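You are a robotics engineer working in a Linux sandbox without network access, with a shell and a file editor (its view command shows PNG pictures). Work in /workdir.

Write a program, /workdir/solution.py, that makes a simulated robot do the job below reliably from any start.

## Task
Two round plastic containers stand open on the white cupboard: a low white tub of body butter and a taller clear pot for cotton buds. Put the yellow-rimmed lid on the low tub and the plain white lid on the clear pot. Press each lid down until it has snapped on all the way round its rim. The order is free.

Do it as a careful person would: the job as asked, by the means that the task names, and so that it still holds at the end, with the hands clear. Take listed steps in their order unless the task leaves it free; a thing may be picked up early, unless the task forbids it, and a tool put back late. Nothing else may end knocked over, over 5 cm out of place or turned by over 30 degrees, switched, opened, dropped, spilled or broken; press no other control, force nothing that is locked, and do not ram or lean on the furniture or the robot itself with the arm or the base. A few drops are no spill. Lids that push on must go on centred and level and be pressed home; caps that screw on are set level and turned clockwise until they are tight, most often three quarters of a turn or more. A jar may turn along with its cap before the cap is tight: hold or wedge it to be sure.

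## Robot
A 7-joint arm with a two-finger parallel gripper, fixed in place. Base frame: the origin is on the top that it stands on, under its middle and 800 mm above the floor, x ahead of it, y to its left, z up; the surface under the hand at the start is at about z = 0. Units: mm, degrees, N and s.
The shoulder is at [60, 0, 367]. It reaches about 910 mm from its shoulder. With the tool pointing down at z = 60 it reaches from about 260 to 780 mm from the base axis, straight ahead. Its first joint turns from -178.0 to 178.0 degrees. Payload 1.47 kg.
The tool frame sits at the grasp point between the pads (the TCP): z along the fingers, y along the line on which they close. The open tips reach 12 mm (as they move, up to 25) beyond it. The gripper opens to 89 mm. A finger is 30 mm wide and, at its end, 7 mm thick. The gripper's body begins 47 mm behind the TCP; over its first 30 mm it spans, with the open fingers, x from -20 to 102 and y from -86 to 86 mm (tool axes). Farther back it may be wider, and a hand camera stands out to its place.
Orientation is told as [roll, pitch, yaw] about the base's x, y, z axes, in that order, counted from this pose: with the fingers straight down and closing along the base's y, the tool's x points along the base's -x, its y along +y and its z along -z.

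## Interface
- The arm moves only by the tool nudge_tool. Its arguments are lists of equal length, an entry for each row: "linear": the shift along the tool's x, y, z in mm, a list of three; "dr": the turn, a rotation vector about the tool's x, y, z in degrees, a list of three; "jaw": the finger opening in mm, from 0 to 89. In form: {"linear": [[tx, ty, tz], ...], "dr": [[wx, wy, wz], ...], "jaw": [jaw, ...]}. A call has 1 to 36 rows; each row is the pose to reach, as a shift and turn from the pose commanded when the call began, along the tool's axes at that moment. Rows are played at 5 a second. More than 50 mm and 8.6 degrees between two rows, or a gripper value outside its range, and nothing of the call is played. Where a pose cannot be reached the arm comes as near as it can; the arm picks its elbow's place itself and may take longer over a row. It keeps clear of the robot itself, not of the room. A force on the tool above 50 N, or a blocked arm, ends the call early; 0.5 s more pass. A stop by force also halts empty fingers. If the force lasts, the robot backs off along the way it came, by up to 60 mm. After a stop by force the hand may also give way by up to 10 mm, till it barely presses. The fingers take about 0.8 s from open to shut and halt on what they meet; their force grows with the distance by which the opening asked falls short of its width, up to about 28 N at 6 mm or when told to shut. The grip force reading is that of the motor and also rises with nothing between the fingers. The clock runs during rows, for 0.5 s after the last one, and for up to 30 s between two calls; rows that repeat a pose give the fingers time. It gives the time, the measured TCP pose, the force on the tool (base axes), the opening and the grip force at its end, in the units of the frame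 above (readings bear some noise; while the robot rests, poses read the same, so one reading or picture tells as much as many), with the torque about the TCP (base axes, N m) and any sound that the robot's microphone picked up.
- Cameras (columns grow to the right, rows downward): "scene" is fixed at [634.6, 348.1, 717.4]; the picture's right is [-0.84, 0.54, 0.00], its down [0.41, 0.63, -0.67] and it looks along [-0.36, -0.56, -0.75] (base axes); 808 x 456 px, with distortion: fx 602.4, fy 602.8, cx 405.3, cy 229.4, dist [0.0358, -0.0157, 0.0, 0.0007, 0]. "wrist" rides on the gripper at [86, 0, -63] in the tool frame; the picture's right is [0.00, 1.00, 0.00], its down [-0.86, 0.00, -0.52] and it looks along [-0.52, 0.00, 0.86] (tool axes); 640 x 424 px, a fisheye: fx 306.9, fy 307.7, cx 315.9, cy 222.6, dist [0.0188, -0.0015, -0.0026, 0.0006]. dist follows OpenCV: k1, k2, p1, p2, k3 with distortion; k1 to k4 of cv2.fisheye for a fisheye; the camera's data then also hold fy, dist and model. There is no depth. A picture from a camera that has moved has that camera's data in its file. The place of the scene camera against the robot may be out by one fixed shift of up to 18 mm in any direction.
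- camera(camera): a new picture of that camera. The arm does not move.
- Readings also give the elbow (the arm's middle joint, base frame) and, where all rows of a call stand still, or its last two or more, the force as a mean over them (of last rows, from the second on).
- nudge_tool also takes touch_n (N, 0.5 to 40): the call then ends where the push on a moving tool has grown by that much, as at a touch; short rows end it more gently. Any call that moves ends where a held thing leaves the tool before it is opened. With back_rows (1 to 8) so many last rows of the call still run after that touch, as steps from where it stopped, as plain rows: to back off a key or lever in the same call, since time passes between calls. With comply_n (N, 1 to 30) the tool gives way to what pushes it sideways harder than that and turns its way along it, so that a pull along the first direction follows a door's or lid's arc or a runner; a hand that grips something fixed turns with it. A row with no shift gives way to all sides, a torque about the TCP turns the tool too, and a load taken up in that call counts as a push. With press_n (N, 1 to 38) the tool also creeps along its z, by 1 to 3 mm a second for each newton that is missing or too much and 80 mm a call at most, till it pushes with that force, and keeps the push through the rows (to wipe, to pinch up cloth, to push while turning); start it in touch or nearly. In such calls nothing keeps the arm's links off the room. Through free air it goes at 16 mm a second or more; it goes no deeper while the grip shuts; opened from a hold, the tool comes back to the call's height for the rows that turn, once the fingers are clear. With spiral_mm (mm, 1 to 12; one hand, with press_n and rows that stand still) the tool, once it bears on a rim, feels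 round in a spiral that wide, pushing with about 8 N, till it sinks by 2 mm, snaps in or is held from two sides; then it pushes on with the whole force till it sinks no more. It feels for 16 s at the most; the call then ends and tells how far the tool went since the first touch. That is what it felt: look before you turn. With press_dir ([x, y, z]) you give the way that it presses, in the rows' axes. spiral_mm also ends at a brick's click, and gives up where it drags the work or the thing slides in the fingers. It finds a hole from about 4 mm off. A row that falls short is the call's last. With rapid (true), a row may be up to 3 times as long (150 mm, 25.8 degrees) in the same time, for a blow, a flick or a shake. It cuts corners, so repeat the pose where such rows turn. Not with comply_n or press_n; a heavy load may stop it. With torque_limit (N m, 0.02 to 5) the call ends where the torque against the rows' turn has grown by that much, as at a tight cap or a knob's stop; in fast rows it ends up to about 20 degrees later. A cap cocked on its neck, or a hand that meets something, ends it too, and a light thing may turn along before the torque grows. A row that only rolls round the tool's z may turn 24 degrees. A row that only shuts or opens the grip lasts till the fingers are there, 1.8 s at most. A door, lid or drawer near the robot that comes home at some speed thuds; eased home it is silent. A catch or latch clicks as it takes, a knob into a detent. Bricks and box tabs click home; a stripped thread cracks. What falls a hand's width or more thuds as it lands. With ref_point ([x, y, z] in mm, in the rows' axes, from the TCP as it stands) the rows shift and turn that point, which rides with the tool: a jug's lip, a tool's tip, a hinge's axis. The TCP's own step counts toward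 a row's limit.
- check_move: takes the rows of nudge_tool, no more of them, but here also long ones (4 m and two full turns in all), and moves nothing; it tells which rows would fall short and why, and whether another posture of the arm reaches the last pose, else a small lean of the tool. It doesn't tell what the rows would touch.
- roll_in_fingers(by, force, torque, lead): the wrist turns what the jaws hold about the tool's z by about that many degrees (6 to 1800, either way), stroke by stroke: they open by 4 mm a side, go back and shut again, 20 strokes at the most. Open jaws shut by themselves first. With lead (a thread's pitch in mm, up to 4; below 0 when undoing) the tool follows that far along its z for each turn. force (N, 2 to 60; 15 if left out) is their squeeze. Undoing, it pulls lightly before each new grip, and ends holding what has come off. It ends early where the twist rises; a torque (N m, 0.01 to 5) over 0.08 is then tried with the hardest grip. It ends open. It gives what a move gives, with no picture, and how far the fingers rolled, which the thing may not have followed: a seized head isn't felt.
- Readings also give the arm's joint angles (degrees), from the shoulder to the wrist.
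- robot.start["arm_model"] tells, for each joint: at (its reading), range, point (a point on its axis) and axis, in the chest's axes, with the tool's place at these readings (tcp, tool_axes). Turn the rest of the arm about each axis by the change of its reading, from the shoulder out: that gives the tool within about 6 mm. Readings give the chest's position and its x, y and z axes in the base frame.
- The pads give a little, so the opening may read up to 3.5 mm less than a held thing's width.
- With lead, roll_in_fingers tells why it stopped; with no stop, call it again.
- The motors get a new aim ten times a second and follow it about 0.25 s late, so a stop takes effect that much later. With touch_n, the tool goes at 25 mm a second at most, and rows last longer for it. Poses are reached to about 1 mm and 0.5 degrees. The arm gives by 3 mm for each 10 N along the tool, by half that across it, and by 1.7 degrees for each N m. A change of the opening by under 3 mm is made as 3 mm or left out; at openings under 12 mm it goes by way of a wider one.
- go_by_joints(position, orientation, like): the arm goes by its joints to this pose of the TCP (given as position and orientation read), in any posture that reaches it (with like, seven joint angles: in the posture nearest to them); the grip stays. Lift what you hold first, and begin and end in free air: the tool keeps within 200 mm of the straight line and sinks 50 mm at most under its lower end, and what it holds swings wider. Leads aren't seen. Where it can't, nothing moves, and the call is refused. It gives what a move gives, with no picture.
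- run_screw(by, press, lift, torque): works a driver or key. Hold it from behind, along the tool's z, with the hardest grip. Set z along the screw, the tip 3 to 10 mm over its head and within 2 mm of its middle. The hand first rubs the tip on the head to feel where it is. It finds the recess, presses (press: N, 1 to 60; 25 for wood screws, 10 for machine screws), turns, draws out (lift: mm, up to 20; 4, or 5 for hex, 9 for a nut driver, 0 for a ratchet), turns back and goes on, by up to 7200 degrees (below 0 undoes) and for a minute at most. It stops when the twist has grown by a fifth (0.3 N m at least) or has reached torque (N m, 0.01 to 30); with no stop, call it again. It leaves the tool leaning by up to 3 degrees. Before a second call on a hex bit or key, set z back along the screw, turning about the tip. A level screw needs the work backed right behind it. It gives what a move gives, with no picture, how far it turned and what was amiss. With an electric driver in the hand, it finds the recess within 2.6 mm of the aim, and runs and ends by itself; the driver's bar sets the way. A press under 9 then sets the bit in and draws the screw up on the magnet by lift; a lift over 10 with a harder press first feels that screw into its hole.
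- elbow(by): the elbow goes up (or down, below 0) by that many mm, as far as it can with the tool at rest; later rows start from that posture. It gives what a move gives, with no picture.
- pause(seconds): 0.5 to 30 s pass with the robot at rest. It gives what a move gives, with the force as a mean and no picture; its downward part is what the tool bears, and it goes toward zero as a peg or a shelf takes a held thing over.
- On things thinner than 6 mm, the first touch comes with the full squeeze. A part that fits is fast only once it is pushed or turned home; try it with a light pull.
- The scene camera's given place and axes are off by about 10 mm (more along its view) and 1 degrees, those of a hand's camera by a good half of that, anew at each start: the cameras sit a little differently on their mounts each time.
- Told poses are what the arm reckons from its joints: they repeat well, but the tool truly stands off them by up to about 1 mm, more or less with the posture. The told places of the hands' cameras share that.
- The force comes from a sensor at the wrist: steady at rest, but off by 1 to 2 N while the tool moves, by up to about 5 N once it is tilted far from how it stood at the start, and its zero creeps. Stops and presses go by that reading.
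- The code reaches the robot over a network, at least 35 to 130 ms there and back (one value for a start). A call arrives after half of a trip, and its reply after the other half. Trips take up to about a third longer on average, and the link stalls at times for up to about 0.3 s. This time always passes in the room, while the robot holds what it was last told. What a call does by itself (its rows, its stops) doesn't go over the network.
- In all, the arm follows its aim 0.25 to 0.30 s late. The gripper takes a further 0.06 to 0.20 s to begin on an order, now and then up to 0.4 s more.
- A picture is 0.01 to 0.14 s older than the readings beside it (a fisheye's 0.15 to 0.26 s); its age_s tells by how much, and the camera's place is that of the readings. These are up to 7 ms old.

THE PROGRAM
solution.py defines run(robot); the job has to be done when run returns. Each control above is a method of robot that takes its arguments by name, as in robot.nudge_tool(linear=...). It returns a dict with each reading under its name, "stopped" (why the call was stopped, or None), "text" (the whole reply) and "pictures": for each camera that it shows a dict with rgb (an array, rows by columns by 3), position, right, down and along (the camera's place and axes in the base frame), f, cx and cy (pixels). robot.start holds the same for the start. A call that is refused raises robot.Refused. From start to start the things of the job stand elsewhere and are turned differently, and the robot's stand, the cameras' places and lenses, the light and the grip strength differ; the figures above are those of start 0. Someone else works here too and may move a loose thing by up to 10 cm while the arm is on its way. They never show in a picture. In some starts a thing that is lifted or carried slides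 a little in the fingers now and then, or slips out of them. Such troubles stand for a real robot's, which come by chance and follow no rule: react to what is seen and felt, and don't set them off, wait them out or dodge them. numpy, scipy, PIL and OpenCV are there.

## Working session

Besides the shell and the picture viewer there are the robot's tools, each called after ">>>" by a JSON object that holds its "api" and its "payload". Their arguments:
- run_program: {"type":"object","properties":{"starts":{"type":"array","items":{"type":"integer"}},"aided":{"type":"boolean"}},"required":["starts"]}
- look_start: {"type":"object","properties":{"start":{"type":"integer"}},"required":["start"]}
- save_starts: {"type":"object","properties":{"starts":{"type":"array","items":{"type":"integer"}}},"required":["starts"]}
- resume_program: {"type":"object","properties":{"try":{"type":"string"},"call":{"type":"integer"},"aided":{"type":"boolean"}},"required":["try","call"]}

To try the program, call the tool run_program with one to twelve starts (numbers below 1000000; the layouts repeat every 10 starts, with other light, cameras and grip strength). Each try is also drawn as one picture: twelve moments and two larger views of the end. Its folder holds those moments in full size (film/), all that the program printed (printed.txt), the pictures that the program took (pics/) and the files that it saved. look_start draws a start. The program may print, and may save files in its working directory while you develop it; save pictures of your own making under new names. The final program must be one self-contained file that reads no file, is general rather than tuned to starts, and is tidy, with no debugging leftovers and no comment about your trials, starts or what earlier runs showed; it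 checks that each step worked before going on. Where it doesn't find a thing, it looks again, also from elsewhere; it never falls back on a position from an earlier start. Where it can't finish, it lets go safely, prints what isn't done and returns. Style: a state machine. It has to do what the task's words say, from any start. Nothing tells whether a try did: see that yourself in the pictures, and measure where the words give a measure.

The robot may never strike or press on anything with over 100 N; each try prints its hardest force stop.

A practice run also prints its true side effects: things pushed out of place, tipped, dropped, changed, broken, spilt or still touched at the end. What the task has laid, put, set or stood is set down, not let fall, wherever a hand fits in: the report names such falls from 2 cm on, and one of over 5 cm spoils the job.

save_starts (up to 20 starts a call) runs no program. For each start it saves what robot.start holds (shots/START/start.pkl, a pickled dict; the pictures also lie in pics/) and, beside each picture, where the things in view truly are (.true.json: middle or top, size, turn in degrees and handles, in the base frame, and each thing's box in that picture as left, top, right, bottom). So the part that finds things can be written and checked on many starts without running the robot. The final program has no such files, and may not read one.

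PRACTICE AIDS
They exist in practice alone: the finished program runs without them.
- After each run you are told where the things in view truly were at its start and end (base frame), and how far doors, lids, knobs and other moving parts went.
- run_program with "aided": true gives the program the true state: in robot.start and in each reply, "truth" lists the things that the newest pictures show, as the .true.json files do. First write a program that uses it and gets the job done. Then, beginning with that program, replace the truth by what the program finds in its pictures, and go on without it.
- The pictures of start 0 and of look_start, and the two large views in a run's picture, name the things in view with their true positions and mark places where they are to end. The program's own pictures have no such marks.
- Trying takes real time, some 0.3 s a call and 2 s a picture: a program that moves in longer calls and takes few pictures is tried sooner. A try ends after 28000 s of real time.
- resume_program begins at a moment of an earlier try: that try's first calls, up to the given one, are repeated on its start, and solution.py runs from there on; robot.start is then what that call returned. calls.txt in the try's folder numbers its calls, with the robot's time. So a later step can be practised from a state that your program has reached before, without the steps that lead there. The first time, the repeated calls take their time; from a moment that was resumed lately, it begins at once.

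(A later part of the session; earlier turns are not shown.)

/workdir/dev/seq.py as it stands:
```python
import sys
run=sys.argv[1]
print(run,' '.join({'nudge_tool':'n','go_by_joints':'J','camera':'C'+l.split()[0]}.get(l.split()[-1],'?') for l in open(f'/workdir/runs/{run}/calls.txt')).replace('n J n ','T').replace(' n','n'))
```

>>> {"api": "run_program", "payload": {"starts": [1020,1021,1022,1023,1024,1025,1026,1027,1028,1029]}}

```text
start 1020: the program ran to its end; ended at 215 s after 133 calls; force stops 0; side effects: none; picture: runs/034_start1020/film.png
truly, at the start (base frame, mm): body butter jar middle [288.0, -161.0, 25.0], turned 89.0 degrees; cotton bud pot middle [579.0, -121.0, 46.0], turned -78.0 degrees; cotton bud pot cap middle [400.0, 0.0, 6.0], turned 180.0 degrees; cotton bud middle [574.0, -99.0, 40.0], turned -168.0 degrees; cotton bud middle [562.0, -106.0, 40.0], turned -132.0 degrees; cotton bud middle [588.0, -100.0, 40.0], turned 156.0 degrees; hair oil bottle cap middle [850.0, 200.0, 52.0], turned 180.0 degrees; cotton bud middle [556.0, -119.0, 40.0], turned -96.0 degrees; cotton bud middle [599.0, -110.0, 40.0], turned 120.0 degrees
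truly, at the end (base frame, mm): body butter jar middle [286.0, -164.0, 25.0], turned 89.0 degrees; cotton bud pot middle [579.0, -125.0, 46.0], turned -80.0 degrees; cotton bud pot cap middle [579.0, -125.0, 88.0], turned -180.0 degrees; cotton bud middle [599.0, -114.0, 40.0], turned 118.0 degrees; cotton bud middle [589.0, -104.0, 40.0], turned 154.0 degrees; cotton bud middle [575.0, -102.0, 40.0], turned -170.0 degrees; lid middle [286.0, -164.0, 48.0], turned -140.0 degrees; oil warmer switch middle [874.0, -48.0, -10.0], turned to -12.0 degrees (shut -12.0, open 12.0); oil warmer plug middle [900.0, -288.0, 65.0], turned 180.0 degrees; oil warmer middle [910.0, -104.0, -30.0], turned 180.0 degrees; oil warmer cord middle [903.0, -250.0, -25.0]; warming cup middle [897.0, 86.0, -20.0], turned 60.0 degrees
truly, parts that move: left cupboard door turns from 0 (shut) to 108 (open) degrees: 0 at the start, 0 to 0 on the way, 0 at the end; oil warmer switch turns from -12 (shut) to 12 (open) degrees: -12 at the start, -12 to -12 on the way, -12 at the end
Done: the yellow-rimmed lid snapped on the low tub.
Done: the white lid snapped on the clear pot.

start 1021: the program ran to its end; ended at 210 s after 133 calls; force stops 0; side effects: none; picture: runs/034_start1021/film.png
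truly, at the start (base frame, mm): body butter jar middle [643.0, -125.0, 25.0], turned -161.0 degrees; cotton bud pot middle [554.0, -22.0, 46.0], turned -167.0 degrees; cotton bud middle [542.0, -3.0, 40.0], turned -149.0 degrees; cotton bud middle [556.0, 1.0, 40.0], turned 175.0 degrees; cotton bud middle [533.0, -13.0, 40.0], turned -113.0 degrees; cotton bud middle [569.0, -5.0, 40.0], turned 139.0 degrees; cotton bud pot cap middle [450.0, 0.0, 6.0], turned 180.0 degrees; cotton bud middle [532.0, -27.0, 40.0], turned -77.0 degrees; cotton bud middle [576.0, -17.0, 40.0], turned 103.0 degrees; cotton bud middle [539.0, -39.0, 40.0], turned -41.0 degrees; cotton bud middle [575.0, -31.0, 40.0], turned 67.0 degrees; cotton bud middle [552.0, -45.0, 40.0], turned -5.0 degrees; cotton bud middle [566.0, -42.0, 40.0], turned 31.0 degrees
truly, at the end (base frame, mm): body butter jar middle [643.0, -127.0, 25.0], turned -160.0 degrees; cotton bud pot middle [554.0, -26.0, 46.0], turned -167.0 degrees; cotton bud pot cap middle [554.0, -26.0, 88.0], turned -120.0 degrees; cotton bud middle [576.0, -21.0, 40.0], turned 103.0 degrees; cotton bud middle [569.0, -9.0, 40.0], turned 138.0 degrees; cotton bud middle [574.0, -35.0, 40.0], turned 67.0 degrees; cotton bud middle [556.0, -3.0, 40.0], turned 175.0 degrees; cotton bud middle [565.0, -46.0, 40.0], turned 31.0 degrees; cotton bud middle [542.0, -6.0, 40.0], turned -149.0 degrees; lid middle [643.0, -127.0, 48.0], turned -179.0 degrees; oil warmer switch middle [924.0, -48.0, -10.0], turned to -12.0 degrees (shut -12.0, open 12.0); warming cup middle [947.0, 86.0, -20.0], turned 60.0 degrees; hair oil bottle middle [900.0, 200.0, 4.0], turned 180.0 degrees
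truly, parts that move: oil warmer switch turns from -12 (shut) to 12 (open) degrees: -12 at the start, -12 to -12 on the way, -12 at the end; left cupboard door turns from 0 (shut) to 108 (open) degrees: 0 at the start, 0 to 0 on the way, 0 at the end
Done: the yellow-rimmed lid snapped on the low tub.
Done: the white lid snapped on the clear pot.

start 1022: the program ran to its end; ended at 211 s after 133 calls; force stops 0; side effects: none; picture: runs/034_start1022/film.png
truly, at the start (base frame, mm): body butter jar middle [525.0, -106.0, 25.0], turned -108.0 degrees; cotton bud pot middle [545.0, -7.0, 46.0], turned -81.0 degrees; lid middle [400.0, -150.0, 5.0], turned -180.0 degrees; cotton bud middle [535.0, -27.0, 40.0], turned -27.0 degrees; cotton bud middle [525.0, -17.0, 40.0], turned -63.0 degrees; cotton bud middle [549.0, -30.0, 40.0], turned 9.0 degrees; cotton bud middle [522.0, -4.0, 40.0], turned -99.0 degrees; cotton bud middle [561.0, -23.0, 40.0], turned 45.0 degrees; cotton bud middle [529.0, 9.0, 40.0], turned -135.0 degrees; cotton bud middle [568.0, -10.0, 40.0], turned 81.0 degrees; cotton bud middle [541.0, 16.0, 40.0], turned -171.0 degrees; cotton bud pot cap middle [400.0, 0.0, 6.0], turned -180.0 degrees; cotton bud middle [565.0, 3.0, 40.0], turned 117.0 degrees; cotton bud middle [555.0, 13.0, 40.0], turned 153.0 degrees
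truly, at the end (base frame, mm): body butter jar middle [524.0, -108.0, 25.0], turned -106.0 degrees; cotton bud pot middle [545.0, -10.0, 46.0], turned -82.0 degrees; cotton bud pot cap middle [545.0, -10.0, 88.0], turned -175.0 degrees; cotton bud middle [565.0, 0.0, 40.0], turned 116.0 degrees; cotton bud middle [556.0, 10.0, 40.0], turned 152.0 degrees; cotton bud middle [560.0, -27.0, 40.0], turned 44.0 degrees; cotton bud middle [542.0, 12.0, 40.0], turned -172.0 degrees; cotton bud middle [548.0, -33.0, 40.0], turned 8.0 degrees; cotton bud middle [529.0, 6.0, 40.0], turned -136.0 degrees; cotton bud middle [534.0, -30.0, 40.0], turned -28.0 degrees; cotton bud middle [522.0, -6.0, 40.0], turned -100.0 degrees; cotton bud middle [524.0, -20.0, 40.0], turned -64.0 degrees; lid middle [524.0, -108.0, 48.0], turned 145.0 degrees; oil warmer switch middle [874.0, -48.0, -10.0], turned to -12.0 degrees (shut -12.0, open 12.0); warming cup middle [897.0, 86.0, -20.0], turned 60.0 degrees; hair oil bottle middle [850.0, 200.0, 4.0], turned -180.0 degrees
truly, parts that move: oil warmer switch turns from -12 (shut) to 12 (open) degrees: -12 at the start, -12 to -12 on the way, -12 at the end; left cupboard door turns from 0 (shut) to 108 (open) degrees: 0 at the start, 0 to 0 on the way, 0 at the end
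Done: the yellow-rimmed lid snapped on the low tub.
Done: the white lid snapped on the clear pot.

start 1023: the program ran to its end; ended at 215 s after 133 calls; force stops 0; side effects: none; picture: runs/034_start1023/film.png
truly, at the start (base frame, mm): body butter jar middle [361.0, -88.0, 25.0], turned -107.0 degrees; cotton bud pot middle [602.0, -115.0, 46.0], turned 93.0 degrees; cotton bud pot cap middle [450.0, 0.0, 6.0], turned 180.0 degrees; cotton bud middle [588.0, -98.0, 40.0], turned -141.0 degrees; cotton bud middle [580.0, -109.0, 40.0], turned -105.0 degrees; cotton bud middle [601.0, -92.0, 40.0], turned -177.0 degrees; cotton bud middle [581.0, -124.0, 40.0], turned -69.0 degrees; cotton bud middle [614.0, -96.0, 40.0], turned 147.0 degrees; cotton bud middle [590.0, -134.0, 40.0], turned -33.0 degrees; cotton bud middle [623.0, -107.0, 40.0], turned 111.0 degrees; cotton bud middle [603.0, -138.0, 40.0], turned 3.0 degrees; cotton bud middle [624.0, -121.0, 40.0], turned 75.0 degrees; lid middle [450.0, -150.0, 5.0], turned 180.0 degrees; cotton bud middle [616.0, -133.0, 40.0], turned 39.0 degrees
truly, at the end (base frame, mm): body butter jar middle [361.0, -91.0, 25.0], turned -106.0 degrees; cotton bud pot middle [602.0, -117.0, 46.0], turned 93.0 degrees; cotton bud pot cap middle [602.0, -117.0, 88.0], turned -180.0 degrees; cotton bud middle [617.0, -134.0, 40.0], turned 39.0 degrees; cotton bud middle [624.0, -122.0, 40.0], turned 75.0 degrees; cotton bud middle [623.0, -109.0, 40.0], turned 111.0 degrees; cotton bud middle [614.0, -98.0, 40.0], turned 147.0 degrees; cotton bud middle [600.0, -94.0, 40.0], turned -177.0 degrees; lid middle [361.0, -91.0, 48.0], turned -101.0 degrees; oil warmer switch middle [924.0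, -48.0, -10.0], turned to -12.0 degrees (shut -12.0, open 12.0); oil warmer plug middle [950.0, -288.0, 65.0], turned 180.0 degrees; oil warmer middle [960.0, -104.0, -30.0], turned 180.0 degrees; oil warmer cord middle [953.0, -250.0, -25.0]; warming cup middle [947.0, 86.0, -20.0], turned 60.0 degrees
truly, parts that move: left cupboard door turns from 0 (shut) to 108 (open) degrees: 0 at the start, 0 to 0 on the way, 0 at the end; oil warmer switch turns from -12 (shut) to 12 (open) degrees: -12 at the start, -12 to -12 on the way, -12 at the end
Done: the yellow-rimmed lid snapped on the low tub.
Done: the white lid snapped on the clear pot.

start 1024: the program ran to its end; ended at 261 s after 162 calls; force stops 0; side effects: none; picture: runs/034_start1024/film.png
truly, at the start (base frame, mm): body butter jar middle [583.0, -44.0, 25.0], turned 146.0 degrees; cotton bud pot middle [345.0, -5.0, 46.0], turned 50.0 degrees; cotton bud middle [360.0, 12.0, 40.0], turned 140.0 degrees; cotton bud middle [367.0, 0.0, 40.0], turned 104.0 degrees; cotton bud middle [347.0, 18.0, 40.0], turned 176.0 degrees; cotton bud middle [366.0, -14.0, 40.0], turned 68.0 degrees; cotton bud middle [333.0, 14.0, 40.0], turned -148.0 degrees; cotton bud middle [357.0, -24.0, 40.0], turned 32.0 degrees; cotton bud middle [324.0, 4.0, 40.0], turned -112.0 degrees; cotton bud middle [343.0, -28.0, 40.0], turned -4.0 degrees; cotton bud middle [323.0, -10.0, 40.0], turned -76.0 degrees; cotton bud middle [330.0, -22.0, 40.0], turned -40.0 degrees; cotton bud pot cap middle [450.0, 0.0, 6.0], turned -180.0 degrees; lid middle [450.0, -150.0, 5.0], turned -180.0 degrees
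truly, at the end (base frame, mm): body butter jar middle [583.0, -47.0, 25.0], turned 146.0 degrees; cotton bud pot middle [344.0, -8.0, 46.0], turned 50.0 degrees; cotton bud pot cap middle [344.0, -8.0, 88.0], turned -126.0 degrees; cotton bud middle [366.0, -2.0, 40.0], turned 105.0 degrees; cotton bud middle [358.0, 10.0, 40.0], turned 141.0 degrees; cotton bud middle [365.0, -17.0, 40.0], turned 68.0 degrees; cotton bud middle [346.0, 15.0, 40.0], turned 176.0 degrees; cotton bud middle [356.0, -28.0, 40.0], turned 32.0 degrees; cotton bud middle [333.0, 12.0, 40.0], turned -148.0 degrees; lid middle [583.0, -47.0, 48.0], turned 146.0 degrees
truly, parts that move: oil warmer switch turns from -12 (shut) to 12 (open) degrees: -12 at the start, -12 to -12 on the way, -12 at the end; left cupboard door turns from 0 (shut) to 108 (open) degrees: 0 at the start, 0 to 0 on the way, 0 at the end
Hindered in step aim: stopped in row 9: the held thing left the tool; the commanded pose is now the measured one
Done: the yellow-rimmed lid snapped on the low tub.
Done: the white lid snapped on the clear pot.

start 1025: the program ran to its end; ended at 212 s after 133 calls; force stops 0; side effects: none; picture: runs/034_start1025/film.png
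truly, at the start (base frame, mm): body butter jar middle [552.0, 318.0, 25.0], turned 97.0 degrees; cotton bud pot middle [362.0, 447.0, 46.0], turned 31.0 degrees; cotton bud middle [353.0, 426.0, 40.0], turned -23.0 degrees; cotton bud middle [342.0, 435.0, 40.0], turned -59.0 degrees; cotton bud middle [367.0, 425.0, 40.0], turned 13.0 degrees; cotton bud middle [339.0, 449.0, 40.0], turned -95.0 degrees; cotton bud pot cap middle [318.0, 318.0, 6.0], turned -135.0 degrees; cotton bud middle [379.0, 432.0, 40.0], turned 49.0 degrees; cotton bud middle [345.0, 462.0, 40.0], turned -131.0 degrees; cotton bud middle [385.0, 445.0, 40.0], turned 85.0 degrees; cotton bud middle [357.0, 469.0, 40.0], turned -167.0 degrees; cotton bud middle [381.0, 459.0, 40.0], turned 121.0 degrees; cotton bud middle [371.0, 468.0, 40.0], turned 157.0 degrees; lid middle [424.0, 212.0, 5.0], turned -135.0 degrees
truly, at the end (base frame, mm): body butter jar middle [555.0, 316.0, 25.0], turned 97.0 degrees; cotton bud pot middle [365.0, 446.0, 46.0], turned 33.0 degrees; cotton bud pot cap middle [365.0, 446.0, 88.0], turned -124.0 degrees; cotton bud middle [388.0, 445.0, 40.0], turned 87.0 degrees; cotton bud middle [359.0, 468.0, 40.0], turned -165.0 degrees; cotton bud middle [384.0, 458.0, 40.0], turned 123.0 degrees; cotton bud middle [373.0, 467.0, 40.0], turned 159.0 degrees; lid middle [555.0, 316.0, 48.0], turned -135.0 degrees; hair oil bottle middle [495.0, 778.0, 4.0], turned -135.0 degrees; oil warmer switch middle [687.0, 620.0, -10.0], turned to -12.0 degrees (shut -12.0, open 12.0); warming cup middle [609.0, 731.0, -20.0], turned 105.0 degrees
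truly, parts that move: oil warmer switch turns from -12 (shut) to 12 (open) degrees: -12 at the start, -12 to -12 on the way, -12 at the end; left cupboard door turns from 0 (shut) to 108 (open) degrees: 0 at the start, 0 to 0 on the way, 0 at the end
Done: the yellow-rimmed lid snapped on the low tub.
Done: the white lid snapped on the clear pot.

start 1026: the program ran to its end; ended at 232 s after 144 calls; force stops 0; side effects: none; picture: runs/034_start1026/film.png
truly, at the start (base frame, mm): body butter jar middle [619.0, 102.0, 25.0], turned -78.0 degrees; cotton bud pot middle [644.0, 2.0, 46.0], turned 122.0 degrees; cotton bud pot cap middle [450.0, 50.0, 6.0], turned 180.0 degrees; cotton bud middle [623.0, 10.0, 40.0], turned -112.0 degrees; cotton bud middle [622.0, -4.0, 40.0], turned -76.0 degrees; cotton bud middle [632.0, 21.0, 40.0], turned -148.0 degrees; cotton bud middle [629.0, -16.0, 40.0], turned -40.0 degrees; cotton bud middle [646.0, 25.0, 40.0], turned 176.0 degrees; cotton bud middle [642.0, -21.0, 40.0], turned -4.0 degrees; cotton bud middle [659.0, 19.0, 40.0], turned 140.0 degrees; cotton bud middle [656.0, -18.0, 40.0], turned 32.0 degrees; cotton bud middle [666.0, 7.0, 40.0], turned 104.0 degrees; lid middle [450.0, -100.0, 5.0], turned 180.0 degrees; cotton bud middle [665.0, -7.0, 40.0], turned 68.0 degrees
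truly, at the end (base frame, mm): body butter jar middle [619.0, 98.0, 25.0], turned -78.0 degrees; cotton bud pot middle [643.0, -1.0, 46.0], turned 123.0 degrees; cotton bud pot cap middle [643.0, -1.0, 88.0], turned 180.0 degrees; lid middle [619.0, 98.0, 48.0], turned -173.0 degrees; oil warmer switch middle [924.0, 2.0, -10.0], turned to -12.0 degrees (shut -12.0, open 12.0); warming cup middle [947.0, 136.0, -20.0], turned 60.0 degrees; oil warmer middle [960.0, -54.0, -30.0], turned 180.0 degrees; oil warmer plug middle [950.0, -238.0, 65.0], turned 180.0 degrees; hair oil bottle middle [900.0, 250.0, 4.0], turned 180.0 degrees; oil warmer cord middle [953.0, -200.0, -25.0]
truly, parts that move: oil warmer switch turns from -12 (shut) to 12 (open) degrees: -12 at the start, -12 to -12 on the way, -12 at the end; left cupboard door turns from 0 (shut) to 108 (open) degrees: 0 at the start, 0 to 0 on the way, 0 at the end
Done: the yellow-rimmed lid snapped on the low tub.
Done: the white lid snapped on the clear pot.

start 1027: the program ran to its end; ended at 223 s after 143 calls; force stops 0; side effects: none; picture: runs/034_start1027/film.png
truly, at the start (base frame, mm): body butter jar middle [585.0, -226.0, 25.0], turned -44.0 degrees; cotton bud pot middle [612.0, 69.0, 46.0], turned 24.0 degrees; cotton bud pot cap middle [450.0, 0.0, 6.0], turned 180.0 degrees; cotton bud middle [590.0, 74.0, 40.0], turned -102.0 degrees; cotton bud middle [591.0, 59.0, 40.0], turned -66.0 degrees; cotton bud middle [597.0, 86.0, 40.0], turned -138.0 degrees; cotton bud middle [601.0, 49.0, 40.0], turned -30.0 degrees; cotton bud middle [610.0, 92.0, 40.0], turned -174.0 degrees; cotton bud middle [614.0, 46.0, 40.0], turned 6.0 degrees; cotton bud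 middle [624.0, 89.0, 40.0], turned 150.0 degrees; cotton bud middle [627.0, 52.0, 40.0], turned 42.0 degrees; cotton bud middle [633.0, 78.0, 40.0], turned 114.0 degrees; cotton bud middle [634.0, 64.0, 40.0], turned 78.0 degrees; lid middle [450.0, -150.0, 5.0], turned 180.0 degrees
truly, at the end (base frame, mm): body butter jar middle [585.0, -230.0, 25.0], turned -44.0 degrees; cotton bud pot middle [612.0, 68.0, 46.0], turned 22.0 degrees; cotton bud pot cap middle [612.0, 68.0, 88.0], turned -180.0 degrees; cotton bud middle [599.0, 49.0, 39.0], turned -32.0 degrees; cotton bud middle [617.0, 45.0, 39.0], turned 5.0 degrees; cotton bud middle [590.0, 61.0, 39.0], turned -68.0 degrees; cotton bud middle [629.0, 52.0, 39.0], turned 41.0 degrees; cotton bud middle [590.0, 73.0, 40.0], turned -103.0 degrees; cotton bud middle [634.0, 61.0, 39.0], turned 76.0 degrees; cotton bud middle [596.0, 84.0, 39.0], turned -139.0 degrees; cotton bud middle [634.0, 74.0, 39.0], turned 112.0 degrees; cotton bud middle [610.0, 90.0, 40.0], turned -175.0 degrees; cotton bud middle [625.0, 86.0, 39.0], turned 148.0 degrees; lid middle [585.0, -230.0, 48.0], turned -180.0 degrees; hair oil bottle middle [900.0, 200.0, 4.0], turned 180.0 degrees; oil warmer switch middle [924.0, -48.0, -10.0], turned to -12.0 degrees (shut -12.0, open 12.0)
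truly, parts that move: oil warmer switch turns from -12 (shut) to 12 (open) degrees: -12 at the start, -12 to -12 on the way, -12 at the end; left cupboard door turns from 0 (shut) to 108 (open) degrees: 0 at the start, 0 to 0 on the way, 0 at the end
Done: the yellow-rimmed lid snapped on the low tub.
Done: the white lid snapped on the clear pot.

start 1028: the program ran to its end; ended at 210 s after 133 calls; force stops 0; side effects: none; picture: runs/034_start1028/film.png
truly, at the start (base frame, mm): body butter jar middle [579.0, -166.0, 25.0], turned 102.0 degrees; cotton bud pot middle [496.0, 62.0, 46.0], turned -95.0 degrees; cotton bud middle [494.0, 39.0, 40.0], turned -5.0 degrees; lid middle [400.0, -150.0, 5.0], turned 180.0 degrees; cotton bud middle [481.0, 44.0, 40.0], turned -41.0 degrees; cotton bud middle [508.0, 42.0, 40.0], turned 31.0 degrees; cotton bud middle [474.0, 57.0, 40.0], turned -77.0 degrees; cotton bud middle [517.0, 53.0, 40.0], turned 67.0 degrees; cotton bud pot cap middle [400.0, 0.0, 6.0], turned 180.0 degrees; cotton bud middle [475.0, 71.0, 40.0], turned -113.0 degrees; cotton bud middle [518.0, 67.0, 40.0], turned 103.0 degrees; cotton bud middle [484.0, 81.0, 40.0], turned -149.0 degrees; cotton bud middle [511.0, 79.0, 40.0], turned 139.0 degrees; cotton bud middle [498.0, 85.0, 40.0], turned 175.0 degrees
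truly, at the end (base frame, mm): body butter jar middle [579.0, -169.0, 25.0], turned 102.0 degrees; cotton bud pot middle [497.0, 59.0, 46.0], turned -93.0 degrees; cotton bud pot cap middle [497.0, 59.0, 88.0], turned -165.0 degrees; cotton bud middle [509.0, 40.0, 40.0], turned 33.0 degrees; cotton bud middle [496.0, 36.0, 40.0], turned -3.0 degrees; cotton bud middle [518.0, 51.0, 40.0], turned 69.0 degrees; cotton bud middle [482.0, 41.0, 40.0], turned -39.0 degrees; cotton bud middle [519.0, 65.0, 40.0], turned 105.0 degrees; cotton bud middle [475.0, 54.0, 40.0], turned -75.0 degrees; cotton bud middle [511.0, 77.0, 40.0], turned 141.0 degrees; cotton bud middle [476.0, 67.0, 40.0], turned -111.0 degrees; cotton bud middle [484.0, 78.0, 40.0], turned -147.0 degrees; lid middle [579.0, -169.0, 48.0], turned -170.0 degrees; hair oil bottle middle [850.0, 200.0, 4.0], turned 180.0 degrees; oil warmer switch middle [874.0, -48.0, -10.0], turned to -12.0 degrees (shut -12.0, open 12.0); warming cup middle [897.0, 86.0, -20.0], turned 60.0 degrees
truly, parts that move: oil warmer switch turns from -12 (shut) to 12 (open) degrees: -12 at the start, -12 to -12 on the way, -12 at the end; left cupboard door turns from 0 (shut) to 108 (open) degrees: 0 at the start, 0 to 0 on the way, 0 at the end
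Done: the yellow-rimmed lid snapped on the low tub.
Done: the white lid snapped on the clear pot.

start 1029: the program ran to its end; ended at 216 s after 133 calls; force stops 0; side effects: none; picture: runs/034_start1029/film.png
truly, at the start (base frame, mm): body butter jar middle [548.0, -118.0, 25.0], turned 174.0 degrees; cotton bud pot middle [507.0, 31.0, 46.0], turned 85.0 degrees; cotton bud middle [495.0, 51.0, 40.0], turned -149.0 degrees; cotton bud middle [486.0, 40.0, 40.0], turned -113.0 degrees; cotton bud middle [509.0, 54.0, 40.0], turned 175.0 degrees; cotton bud middle [485.0, 26.0, 40.0], turned -77.0 degrees; cotton bud middle [522.0, 48.0, 40.0], turned 139.0 degrees; cotton bud middle [492.0, 14.0, 40.0], turned -41.0 degrees; cotton bud middle [529.0, 36.0, 40.0], turned 103.0 degrees; cotton bud middle [505.0, 8.0, 40.0], turned -5.0 degrees; cotton bud middle [528.0, 22.0, 40.0], turned 67.0 degrees; cotton bud middle [519.0, 11.0, 40.0], turned 31.0 degrees; cotton bud pot cap middle [400.0, 0.0, 6.0], turned -180.0 degrees; lid middle [400.0, -150.0, 5.0], turned -180.0 degrees
truly, at the end (base frame, mm): body butter jar middle [547.0, -120.0, 25.0], turned 173.0 degrees; cotton bud pot middle [508.0, 28.0, 46.0], turned 85.0 degrees; cotton bud pot cap middle [508.0, 28.0, 88.0], turned -145.0 degrees; cotton bud middle [530.0, 33.0, 40.0], turned 103.0 degrees; cotton bud middle [522.0, 46.0, 40.0], turned 139.0 degrees; cotton bud middle [528.0, 18.0, 40.0], turned 67.0 degrees; cotton bud middle [509.0, 51.0, 40.0], turned 175.0 degrees; cotton bud middle [519.0, 8.0, 40.0], turned 31.0 degrees; cotton bud middle [497.0, 48.0, 40.0], turned -149.0 degrees; cotton bud middle [506.0, 5.0, 40.0], turned -5.0 degrees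; cotton bud middle [487.0, 39.0, 39.0], turned -113.0 degrees; cotton bud middle [486.0, 23.0, 40.0], turned -77.0 degrees; lid middle [547.0, -120.0, 48.0], turned 165.0 degrees; hair oil bottle cap middle [850.0, 200.0, 52.0], turned -180.0 degrees; oil warmer switch middle [874.0, -48.0, -10.0], turned to -12.0 degrees (shut -12.0, open 12.0); hair oil bottle middle [850.0, 200.0, 4.0], turned -180.0 degrees
truly, parts that move: oil warmer switch turns from -12 (shut) to 12 (open) degrees: -12 at the start, -12 to -12 on the way, -12 at the end; left cupboard door turns from 0 (shut) to 108 (open) degrees: 0 at the start, 0 to 0 on the way, 0 at the end
Done: the yellow-rimmed lid snapped on the low tub.
Done: the white lid snapped on the clear pot.
```

```bash
cd /workdir && cmp solution.py dev/main_v7.py && echo same; ls runs | grep ^034; for s in 1020 1021 1022 1023 1024 1025 1026 1027 1028 1029; do echo "== $s"; python dev/seq.py 034_start$s; cat runs/034_start$s/printed.txt | tail -8; done
```

```text
same
034_start1020
034_start1021
034_start1022
034_start1023
034_start1024
034_start1025
034_start1026
034_start1027
034_start1028
034_start1029
== 1020
034_start1020 TC4 TC8 TC12 TC16 TC20n C22nnn TC29n C31nnn C35n TC40n C42nnnnnnnnnnnnnnnnnn TC64n C66n TC71 TC75 TC79 TC83 TC87n C89nnn TC96n C98nnn C102n TC107n C109nnnnnnnnnnnnnnnnnn TC131n C133
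Done: the yellow-rimmed lid snapped on the low tub.
Done: the white lid snapped on the clear pot.
== 1021
034_start1021 TC4 TC8 TC12 TC16 TC20n C22nnn TC29n C31nnn C35n TC40n C42nnnnnnnnnnnnnnnnnn TC64n C66n TC71 TC75 TC79 TC83 TC87n C89nnn TC96n C98nnn C102n TC107n C109nnnnnnnnnnnnnnnnnn TC131n C133
Done: the yellow-rimmed lid snapped on the low tub.
Done: the white lid snapped on the clear pot.
== 1022
034_start1022 TC4 TC8 TC12 TC16 TC20n C22nnn TC29n C31nnn C35n TC40n C42nnnnnnnnnnnnnnnnnn TC64n C66n TC71 TC75 TC79 TC83 TC87n C89nnn TC96n C98nnn C102n TC107n C109nnnnnnnnnnnnnnnnnn TC131n C133
Done: the yellow-rimmed lid snapped on the low tub.
Done: the white lid snapped on the clear pot.
== 1023
034_start1023 TC4 TC8 TC12 TC16 TC20n C22nnn TC29n C31nnn C35n TC40n C42nnnnnnnnnnnnnnnnnn TC64n C66n TC71 TC75 TC79 TC83 TC87n C89nnn TC96n C98nnn C102n TC107n C109nnnnnnnnnnnnnnnnnn TC131n C133
Done: the yellow-rimmed lid snapped on the low tub.
Done: the white lid snapped on the clear pot.
== 1024
034_start1024 TC4 TC8 TC12 TC16 TC20n C22nnnnnn TC32 TC36 TC40 TC44 TC48n C50nnn TC57n C59nnn C63n TC68n C70nnnnnnnnnnnnnnnnnn TC92n C94n TC99 TC103 TC107 TC111 TC115n C117nnn TC124n C126nnnn C131n TC136n C138nnnnnnnnnnnnnnnnnn TC160n C162
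Hindered in step aim: stopped in row 9: the held thing left the tool; the commanded pose is now the measured one
Done: the yellow-rimmed lid snapped on the low tub.
Done: the white lid snapped on the clear pot.
== 1025
034_start1025 TC4 TC8 TC12 TC16 TC20n C22nnn TC29n C31nnn C35n TC40n C42nnnnnnnnnnnnnnnnnn TC64n C66n TC71 TC75 TC79 TC83 TC87n C89nnn TC96n C98nnn C102n TC107n C109nnnnnnnnnnnnnnnnnn TC131n C133
Done: the yellow-rimmed lid snapped on the low tub.
Done: the white lid snapped on the clear pot.
== 1026
034_start1026 TC4 TC8 TC12 TC16 TC20n C22nnn TC29n C31nnn C35n TC40n C42nnnnnnnnnnnnnnnnnn TC64n C66n TC71 TC75 TC79 TC83 TC87n C89nnn TC96n C98nn C101n TC106n C108nnnn C113n TC118n C120nnnnnnnnnnnnnnnnnn TC142n C144
Done: the yellow-rimmed lid snapped on the low tub.
Done: the white lid snapped on the clear pot.
== 1027
034_start1027 TC4 TC8 TC12 TC16 TC20n C22nnn TC29n C31nnn C35n TC40n C42nnnnnnnnnnnnnnnnnn TC64n C66n TC71 TC75 TC79 TC83 TC87n C89nnn TC96n C98nn C101n TC106n C108nnn C112n TC117n C119nnnnnnnnnnnnnnnnnn TC141n C143
Done: the yellow-rimmed lid snapped on the low tub.
Done: the white lid snapped on the clear pot.
== 1028
034_start1028 TC4 TC8 TC12 TC16 TC20n C22nnn TC29n C31nnn C35n TC40n C42nnnnnnnnnnnnnnnnnn TC64n C66n TC71 TC75 TC79 TC83 TC87n C89nnn TC96n C98nnn C102n TC107n C109nnnnnnnnnnnnnnnnnn TC131n C133
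Done: the yellow-rimmed lid snapped on the low tub.
Done: the white lid snapped on the clear pot.
== 1029
034_start1029 TC4 TC8 TC12 TC16 TC20n C22nnn TC29n C31nnn C35n TC40n C42nnnnnnnnnnnnnnnnnn TC64n C66n TC71 TC75 TC79 TC83 TC87n C89nnn TC96n C98nnn C102n TC107n C109nnnnnnnnnnnnnnnnnn TC131n C133
Done: the yellow-rimmed lid snapped on the low tub.
Done: the white lid snapped on the clear pot.
```

View /workdir/runs/034_start1024/film.png

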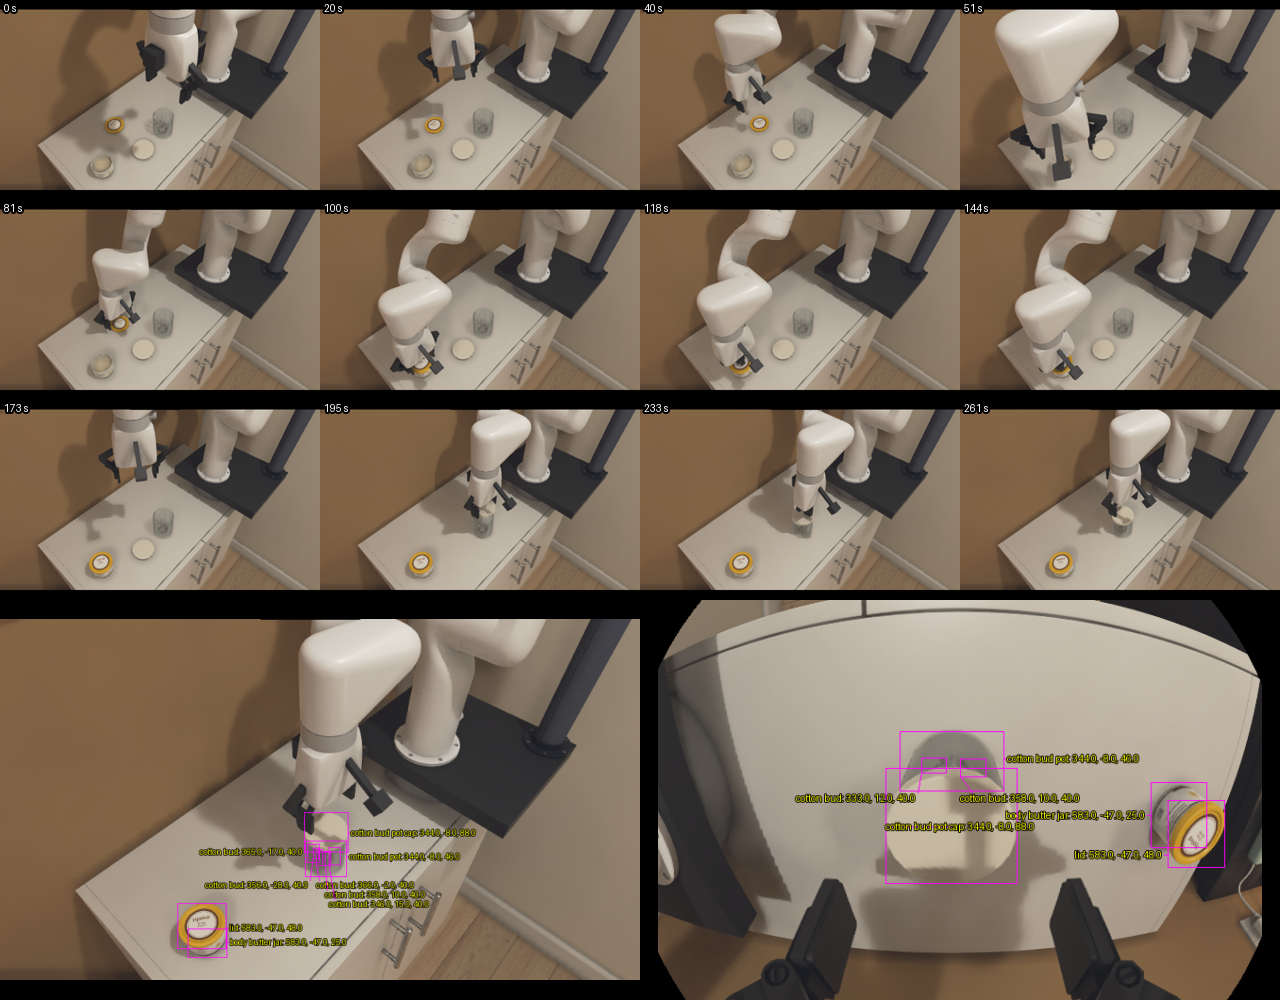

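```bash
cd /workdir && for s in 1026 1027; do echo "== $s"; sed -n 96,122p runs/034_start$s/calls.txt | cut -c1-230; done; echo; sed -n 20,30p runs/034_start1024/calls.txt | cut -c1-260; ls runs/034_start1024; grep -n "def \|^class " solution.py | sed -n 1,120p
```

```text
== 1026
96 149.7 s camera
97 151.1 s nudge_tool
98 151.2 s camera
99 153.7 s nudge_tool
100 161.6 s nudge_tool
101 161.6 s camera
102 163.1 s nudge_tool
103 164.5 s nudge_tool
104 165.6 s go_by_joints
105 166.8 s nudge_tool
106 166.8 s camera
107 168.3 s nudge_tool
108 168.3 s camera
109 170.8 s nudge_tool
110 178.6 s nudge_tool
111 179.4 s nudge_tool
112 182.2 s nudge_tool
113 182.2 s camera
114 183.5 s nudge_tool
115 185.3 s nudge_tool
116 186.3 s go_by_joints
117 187.5 s nudge_tool
118 187.6 s camera
119 189.9 s nudge_tool
120 189.9 s camera
121 191.9 s nudge_tool
122 194.3 s nudge_tool
== 1027
96 149.6 s camera
97 151.0 s nudge_tool
98 151.0 s camera
99 152.9 s nudge_tool
100 157.4 s nudge_tool
101 157.5 s camera
102 158.9 s nudge_tool
103 160.3 s nudge_tool
104 161.2 s go_by_joints
105 162.4 s nudge_tool
106 162.4 s camera
107 163.8 s nudge_tool
108 163.9 s camera
109 165.7 s nudge_tool
110 170.3 s nudge_tool
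111 172.3 s nudge_tool
112 172.4 s camera
113 173.8 s nudge_tool
114 175.6 s nudge_tool
115 176.6 s go_by_joints
116 177.7 s nudge_tool
117 177.8 s camera
118 180.0 s nudge_tool
119 180.0 s camera
120 182.1 s nudge_tool
121 184.4 s nudge_tool
122 186.6 s nudge_tool

20 26.5 s camera
21 32.7 s nudge_tool
22 32.8 s camera
23 35.2 s nudge_tool
24 36.4 s nudge_tool
25 37.6 s nudge_tool
26 39.9 s nudge_tool
27 41.1 s nudge_tool
28 42.3 s nudge_tool
29 43.7 s nudge_tool
30 45.4 s go_by_joints
calls.txt
film
film.png
pics
printed.txt
solution.py
47:class Hindered(Exception):
53:def heading(degrees):
59:def wrap(degrees):
63:def azimuth(point):
68:def turned(rotvec):
72:def turn_between(axes, other):
76:def tool_axes(facing, lean=0.0):
81:def upright(axes):
86:def glide(start, end, step):
93:def tip_reach(opening):
98:def finger_corners(opening, side):
104:def hand_skin():
119:class Wall:
124:    def distance(self, points):
127:    def room(self, position, axes):
131:    def staging_point(self, position):
138:class Linkage:
143:    def __init__(self, start):
149:    def shape(self, joints):
159:    def solve(self, position, axes, twist):
161:        def miss(others):
170:    def postures(self, wall, pose, *later):
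188:class Look:
198:class Thing:
210:    def look(self):
214:    def tall(self):
218:    def tilt(self):
221:    def placed(self, points):
224:    def outline(self, eye):
240:    def hull(self):
244:    def gap(self, points):
251:class Pair:
264:    def seat_z(self):
268:def make_pairs():
286:class Shot:
289:    def __init__(self, picture, mount_error=None):
302:    def origin(self):
305:    def project(self, points):
322:    def without(self, points, margin=3):
330:def sample(image, pixels):
335:def plane(centre, half, step, z):
342:def spot_yellow_ring(shots):
361:def find_wall(shots, near):
367:    def edge_at(angle):
385:def edges_near(shot, thing, reach):
410:def support(shots, thing):
420:def fit(shots, things, apply, spread, reaches):
427:        def misfit(trial):
438:def locate(shots, thing, reaches=(5, 3, 2, 1.5)):
442:    def apply(change):
449:def locate_freely(shots, thing):
453:    def apply(change):
461:def calibrate(shots, things, reaches=(3, 2, 1.5)):
466:    def apply(change):
474:def shows_inside(shots, lid):
486:def ring_score(shots, grid, radius):
505:def level_guesses(shots, thing, around, span, heights, taken):
519:def leaning_guesses(lid, boxes):
527:def ranked(shots, guesses):
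532:def adopt(shots, thing, guess):
539:def search(shots, thing, around, span, heights, taken=()):
545:def search_strayed(shots, lid, around, span, boxes, taken):
560:class Hand:
563:    def __init__(self, robot):
571:    def note(self, reply):
580:    def pose(self):
583:    def arrive(self, reply, goal):
589:    def play(self, poses, **options):
600:    def shifted(self, shift):
603:    def follow(self, poses, **options):
608:    def descend(self, position, axes):
613:    def feel_down(self, distance, step, force):
617:    def rise(self, distance):
620:    def rise_to(self, z):
624:    def set_jaw(self, opening):
628:    def push_down(self, force):
638:    def swing_to(self, position, axes, postures):
651:    def look(self, margin=12):
661:class Job:
664:    def __init__(self, robot):
682:    def run(self):
697:    def orient(self):
715:    def next_lid(self):
720:    def survey(self):
735:    def pick(self):
759:    def aim(self):
779:    def seat(self):
794:    def release(self):
800:    def inspect(self):
815:    def press(self):
837:    def withdraw(self):
842:    def put_down(self):
847:    def turn_over(self):
864:    def recover(self):
873:    def give_up(self):
883:    def report(self):
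889:    def viewpoint(self, along, out, turn):
896:    def look_past_lid(self):
903:    def find_things(self):
934:    def things_but(self, *left_out):
938:    def lid_is_on_top(self, pair=None):
943:    def lid_lies_home(self):
950:    def holding(self):
953:    def take_hold(self):
965:    def lid_is_held_well(self):
968:    def place_held_lid(self):
973:    def see_held_lid(self, shot):
981:            def apply(change):
994:    def tips_below_lid(self):
997:    def run_up(self):
1002:    def hook_pose(self, facing, out, up, tilt):
1009:    def let_go(self):
1013:    def lower_lid(self, position, axes):
1019:    def set_lid_aside(self):
1030:    def gripping_pose(self, facing, up=0.0):
1037:    def turning_poses(self, centre):
1041:        def leaning(place, facing, lean):
1050:    def pressing_pose(self, centre, facing):
1055:    def clearance(self, poses, others):
1060:    def roomiest(self, poses_for, others, cost=lambda facing: 0.0):
```

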